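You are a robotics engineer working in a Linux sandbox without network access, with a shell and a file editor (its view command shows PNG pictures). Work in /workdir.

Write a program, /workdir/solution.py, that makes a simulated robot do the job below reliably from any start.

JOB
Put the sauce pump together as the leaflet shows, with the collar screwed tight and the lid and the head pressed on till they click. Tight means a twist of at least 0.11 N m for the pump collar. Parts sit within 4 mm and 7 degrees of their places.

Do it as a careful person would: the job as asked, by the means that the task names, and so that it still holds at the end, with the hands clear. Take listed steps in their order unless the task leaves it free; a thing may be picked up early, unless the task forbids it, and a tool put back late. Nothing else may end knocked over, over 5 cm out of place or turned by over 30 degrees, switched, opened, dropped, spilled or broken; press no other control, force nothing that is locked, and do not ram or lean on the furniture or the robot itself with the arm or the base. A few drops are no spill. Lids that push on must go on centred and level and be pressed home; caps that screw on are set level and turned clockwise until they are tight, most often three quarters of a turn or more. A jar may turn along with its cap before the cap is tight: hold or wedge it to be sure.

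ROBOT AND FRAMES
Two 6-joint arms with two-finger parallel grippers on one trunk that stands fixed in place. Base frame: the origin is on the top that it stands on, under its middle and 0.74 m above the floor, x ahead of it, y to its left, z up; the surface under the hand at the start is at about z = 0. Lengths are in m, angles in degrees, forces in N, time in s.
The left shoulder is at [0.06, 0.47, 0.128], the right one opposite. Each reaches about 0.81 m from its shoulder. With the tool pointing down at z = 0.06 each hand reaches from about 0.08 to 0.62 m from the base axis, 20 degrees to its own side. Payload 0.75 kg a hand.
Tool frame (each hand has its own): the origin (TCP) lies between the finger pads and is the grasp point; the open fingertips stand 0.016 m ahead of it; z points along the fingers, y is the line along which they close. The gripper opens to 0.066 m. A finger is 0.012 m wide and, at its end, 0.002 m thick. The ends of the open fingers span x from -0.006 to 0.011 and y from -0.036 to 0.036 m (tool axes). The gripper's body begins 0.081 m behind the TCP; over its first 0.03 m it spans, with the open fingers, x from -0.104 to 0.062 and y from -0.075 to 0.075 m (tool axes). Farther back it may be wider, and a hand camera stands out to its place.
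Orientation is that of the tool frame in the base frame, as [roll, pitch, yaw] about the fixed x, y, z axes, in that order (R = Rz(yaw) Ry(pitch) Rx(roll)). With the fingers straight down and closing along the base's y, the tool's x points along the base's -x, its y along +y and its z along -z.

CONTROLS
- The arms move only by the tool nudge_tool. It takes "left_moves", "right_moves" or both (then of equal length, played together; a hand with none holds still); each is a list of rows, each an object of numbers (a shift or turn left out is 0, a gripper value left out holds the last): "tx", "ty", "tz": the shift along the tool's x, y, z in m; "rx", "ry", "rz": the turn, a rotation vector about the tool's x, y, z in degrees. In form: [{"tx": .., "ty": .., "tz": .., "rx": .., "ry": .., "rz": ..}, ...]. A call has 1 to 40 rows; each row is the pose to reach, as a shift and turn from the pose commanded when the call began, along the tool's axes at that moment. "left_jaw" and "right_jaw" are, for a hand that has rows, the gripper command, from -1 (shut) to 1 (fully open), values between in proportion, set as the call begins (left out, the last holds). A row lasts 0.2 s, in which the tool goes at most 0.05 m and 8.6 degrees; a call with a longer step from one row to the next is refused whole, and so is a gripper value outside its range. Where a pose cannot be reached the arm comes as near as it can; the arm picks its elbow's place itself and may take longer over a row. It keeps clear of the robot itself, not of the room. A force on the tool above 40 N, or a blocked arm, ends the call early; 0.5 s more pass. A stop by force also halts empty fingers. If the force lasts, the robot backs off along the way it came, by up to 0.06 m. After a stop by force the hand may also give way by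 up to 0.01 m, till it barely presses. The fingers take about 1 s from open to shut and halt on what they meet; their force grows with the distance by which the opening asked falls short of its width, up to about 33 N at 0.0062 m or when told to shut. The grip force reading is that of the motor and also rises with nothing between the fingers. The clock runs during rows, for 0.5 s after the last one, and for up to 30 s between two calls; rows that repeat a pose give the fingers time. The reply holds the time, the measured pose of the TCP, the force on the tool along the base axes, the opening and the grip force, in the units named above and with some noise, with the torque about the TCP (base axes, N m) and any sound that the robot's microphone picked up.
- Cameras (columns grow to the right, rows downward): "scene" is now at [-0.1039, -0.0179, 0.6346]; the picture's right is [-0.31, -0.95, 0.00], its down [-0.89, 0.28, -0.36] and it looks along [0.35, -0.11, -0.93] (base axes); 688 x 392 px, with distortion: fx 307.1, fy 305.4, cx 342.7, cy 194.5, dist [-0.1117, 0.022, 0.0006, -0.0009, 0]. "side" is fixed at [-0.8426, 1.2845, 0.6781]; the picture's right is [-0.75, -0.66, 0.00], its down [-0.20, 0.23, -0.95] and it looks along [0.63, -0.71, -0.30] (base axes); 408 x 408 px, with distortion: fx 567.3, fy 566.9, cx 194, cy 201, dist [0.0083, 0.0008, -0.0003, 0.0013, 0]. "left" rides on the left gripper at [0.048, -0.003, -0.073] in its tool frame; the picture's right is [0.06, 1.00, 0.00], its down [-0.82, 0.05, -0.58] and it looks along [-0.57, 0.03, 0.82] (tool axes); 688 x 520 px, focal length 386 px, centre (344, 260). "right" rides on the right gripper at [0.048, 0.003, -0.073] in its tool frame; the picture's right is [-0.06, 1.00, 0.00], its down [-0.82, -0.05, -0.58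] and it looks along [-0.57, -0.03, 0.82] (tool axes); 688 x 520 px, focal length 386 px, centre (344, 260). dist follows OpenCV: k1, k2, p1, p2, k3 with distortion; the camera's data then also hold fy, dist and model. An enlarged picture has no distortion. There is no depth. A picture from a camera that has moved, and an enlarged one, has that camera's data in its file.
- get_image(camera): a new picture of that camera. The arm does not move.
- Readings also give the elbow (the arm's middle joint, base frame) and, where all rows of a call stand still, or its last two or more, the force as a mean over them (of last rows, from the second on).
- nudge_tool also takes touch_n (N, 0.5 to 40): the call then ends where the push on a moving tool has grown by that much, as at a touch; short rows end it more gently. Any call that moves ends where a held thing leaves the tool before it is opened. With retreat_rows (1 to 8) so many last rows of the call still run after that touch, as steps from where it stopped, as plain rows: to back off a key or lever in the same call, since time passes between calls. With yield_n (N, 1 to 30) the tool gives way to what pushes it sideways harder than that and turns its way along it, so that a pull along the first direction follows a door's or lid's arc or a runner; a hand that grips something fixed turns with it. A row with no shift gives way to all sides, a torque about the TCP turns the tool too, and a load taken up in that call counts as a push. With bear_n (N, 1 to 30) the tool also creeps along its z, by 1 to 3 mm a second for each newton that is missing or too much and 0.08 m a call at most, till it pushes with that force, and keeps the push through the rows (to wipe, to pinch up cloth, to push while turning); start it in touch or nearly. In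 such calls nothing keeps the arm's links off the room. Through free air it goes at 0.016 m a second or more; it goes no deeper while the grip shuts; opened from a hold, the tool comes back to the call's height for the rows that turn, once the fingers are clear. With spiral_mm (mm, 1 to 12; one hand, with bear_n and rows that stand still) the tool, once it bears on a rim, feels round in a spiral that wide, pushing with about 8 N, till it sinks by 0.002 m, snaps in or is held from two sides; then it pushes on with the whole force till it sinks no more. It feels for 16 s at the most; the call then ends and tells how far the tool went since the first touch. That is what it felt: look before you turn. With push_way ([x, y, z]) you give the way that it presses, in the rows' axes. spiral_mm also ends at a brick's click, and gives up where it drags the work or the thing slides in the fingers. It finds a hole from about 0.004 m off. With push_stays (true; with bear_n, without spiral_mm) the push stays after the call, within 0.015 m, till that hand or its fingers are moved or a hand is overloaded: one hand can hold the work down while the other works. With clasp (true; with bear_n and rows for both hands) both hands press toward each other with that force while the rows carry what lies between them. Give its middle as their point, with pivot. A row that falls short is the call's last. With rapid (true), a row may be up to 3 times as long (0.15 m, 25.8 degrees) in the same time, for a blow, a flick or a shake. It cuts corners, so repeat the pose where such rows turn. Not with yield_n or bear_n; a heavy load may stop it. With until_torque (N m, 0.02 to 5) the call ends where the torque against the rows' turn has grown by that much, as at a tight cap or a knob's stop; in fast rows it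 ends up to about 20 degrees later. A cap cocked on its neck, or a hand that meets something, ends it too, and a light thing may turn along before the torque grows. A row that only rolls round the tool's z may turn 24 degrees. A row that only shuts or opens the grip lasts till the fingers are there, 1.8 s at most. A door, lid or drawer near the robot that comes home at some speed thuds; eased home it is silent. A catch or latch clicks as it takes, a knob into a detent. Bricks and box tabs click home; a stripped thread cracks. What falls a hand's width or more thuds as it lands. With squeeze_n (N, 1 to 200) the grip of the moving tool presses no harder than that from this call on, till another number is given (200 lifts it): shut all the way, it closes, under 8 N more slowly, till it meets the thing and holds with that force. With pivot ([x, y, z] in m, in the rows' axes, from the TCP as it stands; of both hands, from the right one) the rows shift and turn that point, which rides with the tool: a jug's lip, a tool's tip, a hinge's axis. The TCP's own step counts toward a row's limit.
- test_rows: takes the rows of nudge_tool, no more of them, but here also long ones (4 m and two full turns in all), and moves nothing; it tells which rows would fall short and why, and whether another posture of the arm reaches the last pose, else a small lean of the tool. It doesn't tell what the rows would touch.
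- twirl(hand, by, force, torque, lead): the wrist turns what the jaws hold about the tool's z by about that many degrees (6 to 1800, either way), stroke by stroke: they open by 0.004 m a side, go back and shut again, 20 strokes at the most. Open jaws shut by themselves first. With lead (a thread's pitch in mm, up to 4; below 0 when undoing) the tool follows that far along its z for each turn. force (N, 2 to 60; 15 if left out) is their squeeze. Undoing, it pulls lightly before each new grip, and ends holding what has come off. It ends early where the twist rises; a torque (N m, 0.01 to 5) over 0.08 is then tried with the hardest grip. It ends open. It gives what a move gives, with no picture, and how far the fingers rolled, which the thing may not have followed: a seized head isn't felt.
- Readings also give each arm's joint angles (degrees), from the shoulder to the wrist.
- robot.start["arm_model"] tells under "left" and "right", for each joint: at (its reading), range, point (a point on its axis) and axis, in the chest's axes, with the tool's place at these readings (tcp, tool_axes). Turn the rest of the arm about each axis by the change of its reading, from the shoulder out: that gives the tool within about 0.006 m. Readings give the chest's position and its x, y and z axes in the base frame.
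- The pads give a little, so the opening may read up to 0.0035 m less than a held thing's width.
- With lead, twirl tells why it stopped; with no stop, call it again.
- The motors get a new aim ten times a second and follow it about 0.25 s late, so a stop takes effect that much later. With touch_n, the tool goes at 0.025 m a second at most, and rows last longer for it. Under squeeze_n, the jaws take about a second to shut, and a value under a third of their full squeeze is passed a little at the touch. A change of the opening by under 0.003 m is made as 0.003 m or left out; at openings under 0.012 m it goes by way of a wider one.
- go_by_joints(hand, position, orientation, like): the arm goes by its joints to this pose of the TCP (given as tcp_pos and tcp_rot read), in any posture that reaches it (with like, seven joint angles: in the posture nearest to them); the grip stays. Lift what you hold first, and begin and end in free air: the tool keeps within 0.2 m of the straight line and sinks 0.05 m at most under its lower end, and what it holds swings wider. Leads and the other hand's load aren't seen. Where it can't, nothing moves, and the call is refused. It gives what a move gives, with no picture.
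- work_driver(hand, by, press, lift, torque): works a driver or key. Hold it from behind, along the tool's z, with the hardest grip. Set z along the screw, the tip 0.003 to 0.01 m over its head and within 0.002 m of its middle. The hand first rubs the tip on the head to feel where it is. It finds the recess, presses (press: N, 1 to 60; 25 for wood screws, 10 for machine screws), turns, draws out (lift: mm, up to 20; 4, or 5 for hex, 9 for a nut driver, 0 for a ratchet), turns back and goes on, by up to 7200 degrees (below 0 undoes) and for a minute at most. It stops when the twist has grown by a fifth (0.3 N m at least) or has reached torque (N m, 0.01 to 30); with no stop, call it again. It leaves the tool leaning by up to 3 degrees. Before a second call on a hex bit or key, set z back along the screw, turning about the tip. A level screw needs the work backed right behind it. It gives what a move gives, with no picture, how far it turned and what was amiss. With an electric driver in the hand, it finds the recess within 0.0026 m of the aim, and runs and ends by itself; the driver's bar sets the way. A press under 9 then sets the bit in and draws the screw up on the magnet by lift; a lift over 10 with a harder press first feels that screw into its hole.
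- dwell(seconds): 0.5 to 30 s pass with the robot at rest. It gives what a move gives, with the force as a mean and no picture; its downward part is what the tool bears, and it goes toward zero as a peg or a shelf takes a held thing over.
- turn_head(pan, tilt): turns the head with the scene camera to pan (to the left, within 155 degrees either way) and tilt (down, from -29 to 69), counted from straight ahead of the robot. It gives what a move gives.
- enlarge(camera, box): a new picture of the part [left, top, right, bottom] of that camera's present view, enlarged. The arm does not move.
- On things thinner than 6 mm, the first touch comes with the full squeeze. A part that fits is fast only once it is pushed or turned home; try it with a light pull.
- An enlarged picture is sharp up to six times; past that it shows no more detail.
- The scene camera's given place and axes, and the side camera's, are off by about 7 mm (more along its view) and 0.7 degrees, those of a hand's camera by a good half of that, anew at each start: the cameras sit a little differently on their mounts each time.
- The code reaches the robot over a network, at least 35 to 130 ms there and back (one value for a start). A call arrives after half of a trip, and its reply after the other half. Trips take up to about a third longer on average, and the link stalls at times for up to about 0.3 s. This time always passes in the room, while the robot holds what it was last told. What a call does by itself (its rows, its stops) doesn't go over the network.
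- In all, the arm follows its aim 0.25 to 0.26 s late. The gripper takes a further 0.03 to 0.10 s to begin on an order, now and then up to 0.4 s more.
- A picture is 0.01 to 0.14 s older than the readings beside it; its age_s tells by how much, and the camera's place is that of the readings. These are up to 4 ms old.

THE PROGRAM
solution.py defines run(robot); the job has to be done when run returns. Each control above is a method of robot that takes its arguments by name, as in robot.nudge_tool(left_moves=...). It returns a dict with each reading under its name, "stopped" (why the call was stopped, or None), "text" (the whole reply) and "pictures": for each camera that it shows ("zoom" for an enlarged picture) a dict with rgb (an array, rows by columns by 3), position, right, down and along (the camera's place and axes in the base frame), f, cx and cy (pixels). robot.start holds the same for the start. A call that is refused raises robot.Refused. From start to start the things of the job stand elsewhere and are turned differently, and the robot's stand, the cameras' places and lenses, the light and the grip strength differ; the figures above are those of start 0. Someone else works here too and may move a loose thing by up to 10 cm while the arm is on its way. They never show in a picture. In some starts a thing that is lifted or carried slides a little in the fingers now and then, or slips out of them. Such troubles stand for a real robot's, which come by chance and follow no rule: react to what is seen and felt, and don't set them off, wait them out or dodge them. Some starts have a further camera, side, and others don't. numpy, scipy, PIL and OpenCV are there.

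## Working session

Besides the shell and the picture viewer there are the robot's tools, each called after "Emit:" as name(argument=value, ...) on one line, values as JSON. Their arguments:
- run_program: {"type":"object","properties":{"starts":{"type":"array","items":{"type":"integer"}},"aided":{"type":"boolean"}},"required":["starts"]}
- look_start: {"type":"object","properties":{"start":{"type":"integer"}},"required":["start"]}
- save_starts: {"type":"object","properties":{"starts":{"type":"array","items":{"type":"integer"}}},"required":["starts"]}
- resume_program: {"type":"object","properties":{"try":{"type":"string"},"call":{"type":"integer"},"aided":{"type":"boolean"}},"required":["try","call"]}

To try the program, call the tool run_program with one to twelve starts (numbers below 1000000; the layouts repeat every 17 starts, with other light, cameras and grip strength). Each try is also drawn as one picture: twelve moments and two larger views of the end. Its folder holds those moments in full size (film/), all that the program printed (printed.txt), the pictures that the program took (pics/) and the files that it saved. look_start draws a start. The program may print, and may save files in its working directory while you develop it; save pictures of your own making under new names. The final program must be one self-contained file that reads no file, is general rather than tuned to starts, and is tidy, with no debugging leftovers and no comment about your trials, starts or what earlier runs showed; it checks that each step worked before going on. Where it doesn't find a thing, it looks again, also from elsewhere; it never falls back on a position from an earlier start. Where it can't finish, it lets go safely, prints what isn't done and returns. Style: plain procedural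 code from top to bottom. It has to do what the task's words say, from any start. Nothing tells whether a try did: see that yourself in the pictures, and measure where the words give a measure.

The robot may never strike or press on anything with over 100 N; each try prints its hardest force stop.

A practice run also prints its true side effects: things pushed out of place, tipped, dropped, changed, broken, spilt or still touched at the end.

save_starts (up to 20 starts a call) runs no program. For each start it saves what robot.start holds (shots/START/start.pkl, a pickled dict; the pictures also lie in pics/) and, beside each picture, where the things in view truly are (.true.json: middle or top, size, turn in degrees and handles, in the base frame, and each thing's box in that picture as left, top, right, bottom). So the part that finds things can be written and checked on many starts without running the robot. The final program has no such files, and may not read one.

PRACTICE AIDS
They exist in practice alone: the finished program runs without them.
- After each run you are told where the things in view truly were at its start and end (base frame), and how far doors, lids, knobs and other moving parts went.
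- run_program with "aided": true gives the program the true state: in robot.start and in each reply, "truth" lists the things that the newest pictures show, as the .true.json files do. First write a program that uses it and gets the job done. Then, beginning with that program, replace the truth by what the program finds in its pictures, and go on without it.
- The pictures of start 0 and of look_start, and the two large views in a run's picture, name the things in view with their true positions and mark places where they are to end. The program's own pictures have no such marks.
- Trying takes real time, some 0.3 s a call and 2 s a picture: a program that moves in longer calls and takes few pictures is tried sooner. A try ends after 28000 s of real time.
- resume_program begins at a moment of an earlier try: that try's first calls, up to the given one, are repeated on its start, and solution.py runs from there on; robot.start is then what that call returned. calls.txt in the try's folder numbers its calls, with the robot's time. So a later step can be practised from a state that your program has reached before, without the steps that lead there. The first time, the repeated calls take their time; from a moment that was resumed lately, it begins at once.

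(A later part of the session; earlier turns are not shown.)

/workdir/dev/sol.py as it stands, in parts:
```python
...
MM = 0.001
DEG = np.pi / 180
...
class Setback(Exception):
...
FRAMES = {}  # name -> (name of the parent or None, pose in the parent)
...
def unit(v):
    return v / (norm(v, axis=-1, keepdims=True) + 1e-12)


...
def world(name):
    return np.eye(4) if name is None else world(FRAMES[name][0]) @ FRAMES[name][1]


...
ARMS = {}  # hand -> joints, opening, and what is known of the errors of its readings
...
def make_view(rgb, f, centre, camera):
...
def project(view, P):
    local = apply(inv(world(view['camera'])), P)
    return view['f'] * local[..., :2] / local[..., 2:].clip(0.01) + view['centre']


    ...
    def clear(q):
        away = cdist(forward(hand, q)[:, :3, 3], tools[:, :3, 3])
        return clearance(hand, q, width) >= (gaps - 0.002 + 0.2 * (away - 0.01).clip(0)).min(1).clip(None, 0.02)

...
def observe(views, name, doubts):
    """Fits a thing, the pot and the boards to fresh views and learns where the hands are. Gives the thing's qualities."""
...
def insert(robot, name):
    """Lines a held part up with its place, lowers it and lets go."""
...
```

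```bash
cd /workdir && cut -c1-200 runs/018_start13/log.txt | grep -v -E "truth|drive|jaws" | sed 's/ cpu [0-9.]*//' | cut -c11-
```

```text
c6  obs 1 collar [66  0] | collar [-0.  -0.  -0.3] 0.3 | right [ 1.8 -0.7 -0.5] 0.2 | pot [-0.   0.1  0. ] 0.0
c6  collar z 137.2081913370822
c6  q [79.3 21.7 73.7  0.5 84.9  4.5] gap [30. 30. 30. 30. 30. 30. 30. 30. 30. 30. 30. 30. 30. 30. 30. 30. 30. 30. 30. 30. 30. 30. 30.]
c9  obs 2 collar [74 78] | collar [ 0.2  0.2 -0. ] 0.4 | right [-0.2 -0.5 -0.1] 0.8 | pot [0.1 0.2 0. ] 0.0
c9  collar z 137.17673506847632
c11  settle right [-0.2  0.2  4.1] 1.0 -> [ 0.3 -0.5 -0.2] 0.8 in 2
c14     q6 -56.9 lag 0.45 M [0.33, -0.32, 0.13] F [1.0, -0.6, 4.7] z 164.5 collar 0.154 14.0 lid 55.0 pot -94.0
c23     q6 69.3 lag 0.38 M [0.36, 0.05, 0.09] F [-0.2, -0.8, 4.3] z 163.4 collar 0.153 -113.0 lid 55.0 pot -94.0
c28  obs 3 collar [69 80] | collar [ 0.1 -0.  -1.4] 0.3 | right [ 0.6 -0.2 -0.1] 0.3 | pot [ 0.1 -0.1  0. ] 0.0
c28  collar z 135.8233018075341
c31  settle right [1.6 1.3 3.3] 1.0 -> [-0.5 -0.1  1. ] 0.9 in 3
c34     q6 -56.1 lag 0.23 M [0.11, -0.1, 0.13] F [2.1, 6.7, 7.6] z 163.3 collar 0.153 -126.0 lid 55.0 pot -94.0
c43     q6 69.8 lag 0.42 M [-0.19, -0.12, 0.12] F [1.4, 4.6, 4.2] z 162.5 collar 0.152 109.0 lid 55.0 pot -94.0
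c48  obs 4 collar [69 77] | collar [-0.1 -0.1 -0.7] 0.4 | right [ 0.4  0.5 -0.1] 0.3 | pot [ 0.  -0.2  0. ] 0.0
c48  collar z 135.12521962298396
c49  settle right [ 2.5 -1.   0.4] 0.6 -> [-0.4  0.6 -0.5] 0.7 in 1
c52     q6 -56.5 lag 0.49 M [0.0, -0.11, 0.09] F [2.3, 6.2, 8.4] z 164.7 collar 0.152 95.0 lid 55.0 pot -94.0
c61     q6 69.8 lag 0.26 M [-0.49, -0.04, 0.12] F [0.4, 4.3, 5.7] z 163.7 collar 0.151 -31.0 lid 55.0 pot -94.0
c66  obs 5 collar [68 78] | collar [ 0.2 -0.2 -1.5] 0.2 | right [ 0.4 -0.4 -0.5] 0.2 | pot [ 0. -0.  0.] 0.0
c66  collar z 133.62394413818828
c74  settle right [2.8 0.9 2.3] 0.4 -> [0.4 0.2 1.1] 1.5 in 8
c77     q6 -56.1 lag 0.49 M [-0.15, 0.13, 0.12] F [1.3, 1.3, 1.2] z 163.3 collar 0.151 -45.0 lid 55.0 pot -94.0
c86     q6 70.0 lag 0.46 M [-0.63, -0.15, 0.14] F [1.3, 6.2, 2.2] z 162.2 collar 0.15 -171.0 lid 55.0 pot -94.0
c91  obs 6 collar [67 76] | collar [-0.2  0.1 -0.8] 0.2 | right [ 0.3 -0.1  0.3] 0.4 | pot [ 0.  -0.2  0. ] 0.0
c91  collar z 132.7850881315626
c99  settle right [2.7 0.4 1. ] 1.6 -> [ 0.4  0.4 -0.8] 2.4 in 8
c102     q6 -55.8 lag 0.56 M [-0.41, 0.2, 0.08] F [0.8, 1.1, 3.8] z 165.3 collar 0.15 176.0 lid 55.0 pot -94.0
c111     q6 70.2 lag 0.59 M [-0.61, -0.17, 0.15] F [1.1, 5.6, 3.5] z 164.5 collar 0.149 51.0 lid 55.0 pot -94.0
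c116  obs 7 collar [69 70] | collar [ 0.1 -0.2 -1.1] 0.2 | right [ 0.5  0.  -0.3] 0.2 | pot [ 0.  -0.1  0. ] 0.0
c116  collar z 131.64726947671932
c121  settle right [ 2.4 -1.4 -2. ] 2.7 -> [-0.1  0.4  0.2] 1.0 in 5
c124     q6 -57.2 lag 0.50 M [-0.04, 0.02, 0.11] F [0.0, 3.0, 8.5] z 164.1 collar 0.148 38.0 lid 55.0 pot -94.0
c131     q6 28.2 lag 1.17 M [-0.1, 0.22, 0.58] F [1.8, 5.2, 11.8] z 163.3 collar 0.148 -48.0 lid 52.0 pot -94.0
c132     q6 29.9 lag 1.46 M [0.33, 0.05, 0.57] F [-2.0, -8.8, 2.2] z 163.3 collar 0.148 -49.0 lid 51.0 pot -94.0
c133     q6 31.8 lag 1.58 M [0.35, 0.03, 0.48] F [-0.6, -7.9, 1.8] z 163.3 collar 0.148 -51.0 lid 49.0 pot -94.0
c134     q6 33.8 lag 1.58 M [0.34, 0.04, 0.63] F [0.3, -8.1, 2.2] z 163.3 collar 0.148 -53.0 lid 47.0 pot -94.0
c135     q6 35.8 lag 1.57 M [0.36, 0.03, 0.56] F [-0.5, -7.8, 1.9] z 163.3 collar 0.148 -55.0 lid 46.0 pot -94.0
c136     q6 37.8 lag 1.57 M [0.0, 0.05, 0.58] F [0.7, -1.1, 7.6] z 163.3 collar 0.148 -57.0 lid 44.0 pot -94.0
c137     q6 39.6 lag 1.70 M [-0.02, 0.01, 0.57] F [0.6, -1.9, 5.9] z 163.3 collar 0.148 -59.0 lid 42.0 pot -94.0
c138     q6 41.8 lag 1.58 M [-0.22, -0.02, 0.57] F [1.9, 4.3, 9.7] z 163.3 collar 0.148 -61.0 lid 40.0 pot -94.0
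c139     q6 44.0 lag 1.37 M [-0.2, -0.03, 0.6] F [0.6, 0.2, 8.8] z 163.3 collar 0.148 -63.0 lid 38.0 pot -94.0
c140     q6 45.9 lag 1.44 M [0.14, -0.07, 0.55] F [-1.6, -5.5, 3.4] z 163.3 collar 0.148 -65.0 lid 36.0 pot -94.0
c141     q6 47.7 lag 1.69 M [0.07, -0.09, 0.56] F [-0.8, -5.7, 4.9] z 163.3 collar 0.148 -67.0 lid 35.0 pot -94.0
c142     q6 49.9 lag 1.47 M [0.45, -0.02, 0.61] F [-1.0, -8.0, 2.3] z 163.3 collar 0.148 -69.0 lid 33.0 pot -94.0
c143     q6 51.9 lag 1.49 M [0.2, -0.02, 0.59] F [-0.8, -5.4, 4.5] z 163.3 collar 0.148 -71.0 lid 31.0 pot -94.0
c144     q6 53.8 lag 1.58 M [0.14, -0.07, 0.54] F [-0.7, -5.6, 3.9] z 163.3 collar 0.148 -73.0 lid 29.0 pot -94.0
c145     q6 55.9 lag 1.49 M [0.08, -0.05, 0.61] F [-0.9, -5.6, 5.4] z 163.3 collar 0.148 -75.0 lid 27.0 pot -94.0
c146     q6 58.1 lag 1.28 M [0.25, 0.04, 0.44] F [-0.5, -5.7, 6.3] z 163.2 collar 0.148 -77.0 lid 25.0 pot -94.0
c147     q6 59.7 lag 1.69 M [-0.21, -0.01, 0.72] F [1.2, 4.8, 11.6] z 163.2 collar 0.148 -79.0 lid 24.0 pot -94.0
c148     q6 62.0 lag 1.38 M [-0.37, -0.06, 0.61] F [1.2, 4.3, 12.6] z 163.4 collar 0.148 -81.0 lid 21.0 pot -94.0
c149     q6 63.6 lag 1.72 M [-0.4, -0.05, 0.55] F [1.1, 4.9, 11.0] z 163.4 collar 0.148 -83.0 lid 20.0 pot -94.0
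c150     q6 65.7 lag 1.63 M [-0.28, 0.01, 0.64] F [1.9, 5.6, 11.2] z 163.4 collar 0.148 -85.0 lid 18.0 pot -94.0
c151     q6 67.7 lag 1.64 M [-0.3, -0.04, 0.62] F [0.5, 3.7, 10.2] z 163.4 collar 0.148 -87.0 lid 16.0 pot -94.0
c152     q6 69.7 lag 1.72 M [-0.32, -0.05, 0.6] F [0.5, 2.2, 8.3] z 163.4 collar 0.148 -88.0 lid 14.0 pot -94.0
c153     q6 71.9 lag 1.50 M [0.3, -0.08, 0.62] F [-1.2, -7.9, 2.3] z 163.4 collar 0.148 -91.0 lid 12.0 pot -94.0
c154     q6 73.7 lag 1.71 M [-0.38, 0.0, 0.6] F [-0.1, 8.0, 11.1] z 163.3 collar 0.148 -92.0 lid 11.0 pot -94.0
c155     q6 75.9 lag 1.50 M [0.23, -0.14, 0.58] F [-1.2, -7.7, 2.2] z 163.3 collar 0.148 -94.0 lid 9.0 pot -94.0
c158  obs 8 collar [71 76] | collar [-0.4 -0.  -0.9] 0.1 | right [1.6 0.3 0.1] 1.0 | pot [-0.1  0.1  0. ] 0.0
c158  collar z 130.76881527207064
c158  END
```

```bash
cd /workdir && cat > tmp/lab.py <<'E'
import sys; sys.path.insert(0,'/workdir/dev')
from tools import *
import pickle,glob,re
def load(f):
    F,A,V,n,d=pickle.load(open(f,'rb')); FRAMES.clear(); FRAMES.update(F); ARMS.update(A)
    return [make_view(cv2.imdecode(j,1),f_,c+0.5,cam) for cam,f_,c,j in V],n,d
if __name__=='__main__':
  ims=[]
  for run,yaw in (('016_start1',126),('016_start5',33),('016_start13',-94)):
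    row=[]
    for o in (1,2):
        V,n,d=load(f'/workdir/runs/{run}/o{o:03d}.pkl'); observe(V,n,d); v=V[0]
        az,z=np.meshgrid((np.arange(360)-180+yaw-90)*DEG,np.arange(118,16,-1.0)*MM)
        P=np.stack([0.048*np.cos(az),0.048*np.sin(az),z],-1).reshape(-1,3)+world('pot')[:3,3]
        px=project(v,P).reshape(*az.shape,2).astype(np.float32); im=cv2.remap(v['rgb'],px,None,cv2.INTER_LINEAR)
        eye=world(v['camera'])[:3,3]; face=(np.stack([np.cos(az),np.sin(az),0*az],-1).reshape(-1,3)*unit(eye-P)).sum(1).reshape(az.shape)>0.1
        im[~face]=0; im[:8,180]=(0,255,0); row.append(cv2.resize(im[:,:,::-1],None,fx=2,fy=2))
    ims.append(np.hstack(row))
  cv2.imwrite('/workdir/tmp/a.png',np.vstack(ims))
E
python3 tmp/lab.py; ls keep keep/014_start34 | head -40 | tr '\n' ' '; ls pics tmp | tr '\n' ' ' | cut -c1-900
```

```text
keep: 014_start34 014_start36 014_start37 014_start38 014_start40 014_start41 014_start42 014_start43 014_start48  keep/014_start34: mosaic.png state.pkl pics:  tmp: a.png b.png ba.pkl c.png f0.png f1.png f10.png f11.png f12.png f13.png f14.png f15.png f16.png f2.png f3.png f34.png f36.png f37.png f38.png f4.png f40.png f41.png f42.png f43.png f48.png f5.png f6.png f7.png f8.png f9.png lab.py mont.py o o1 o2 ov 
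```

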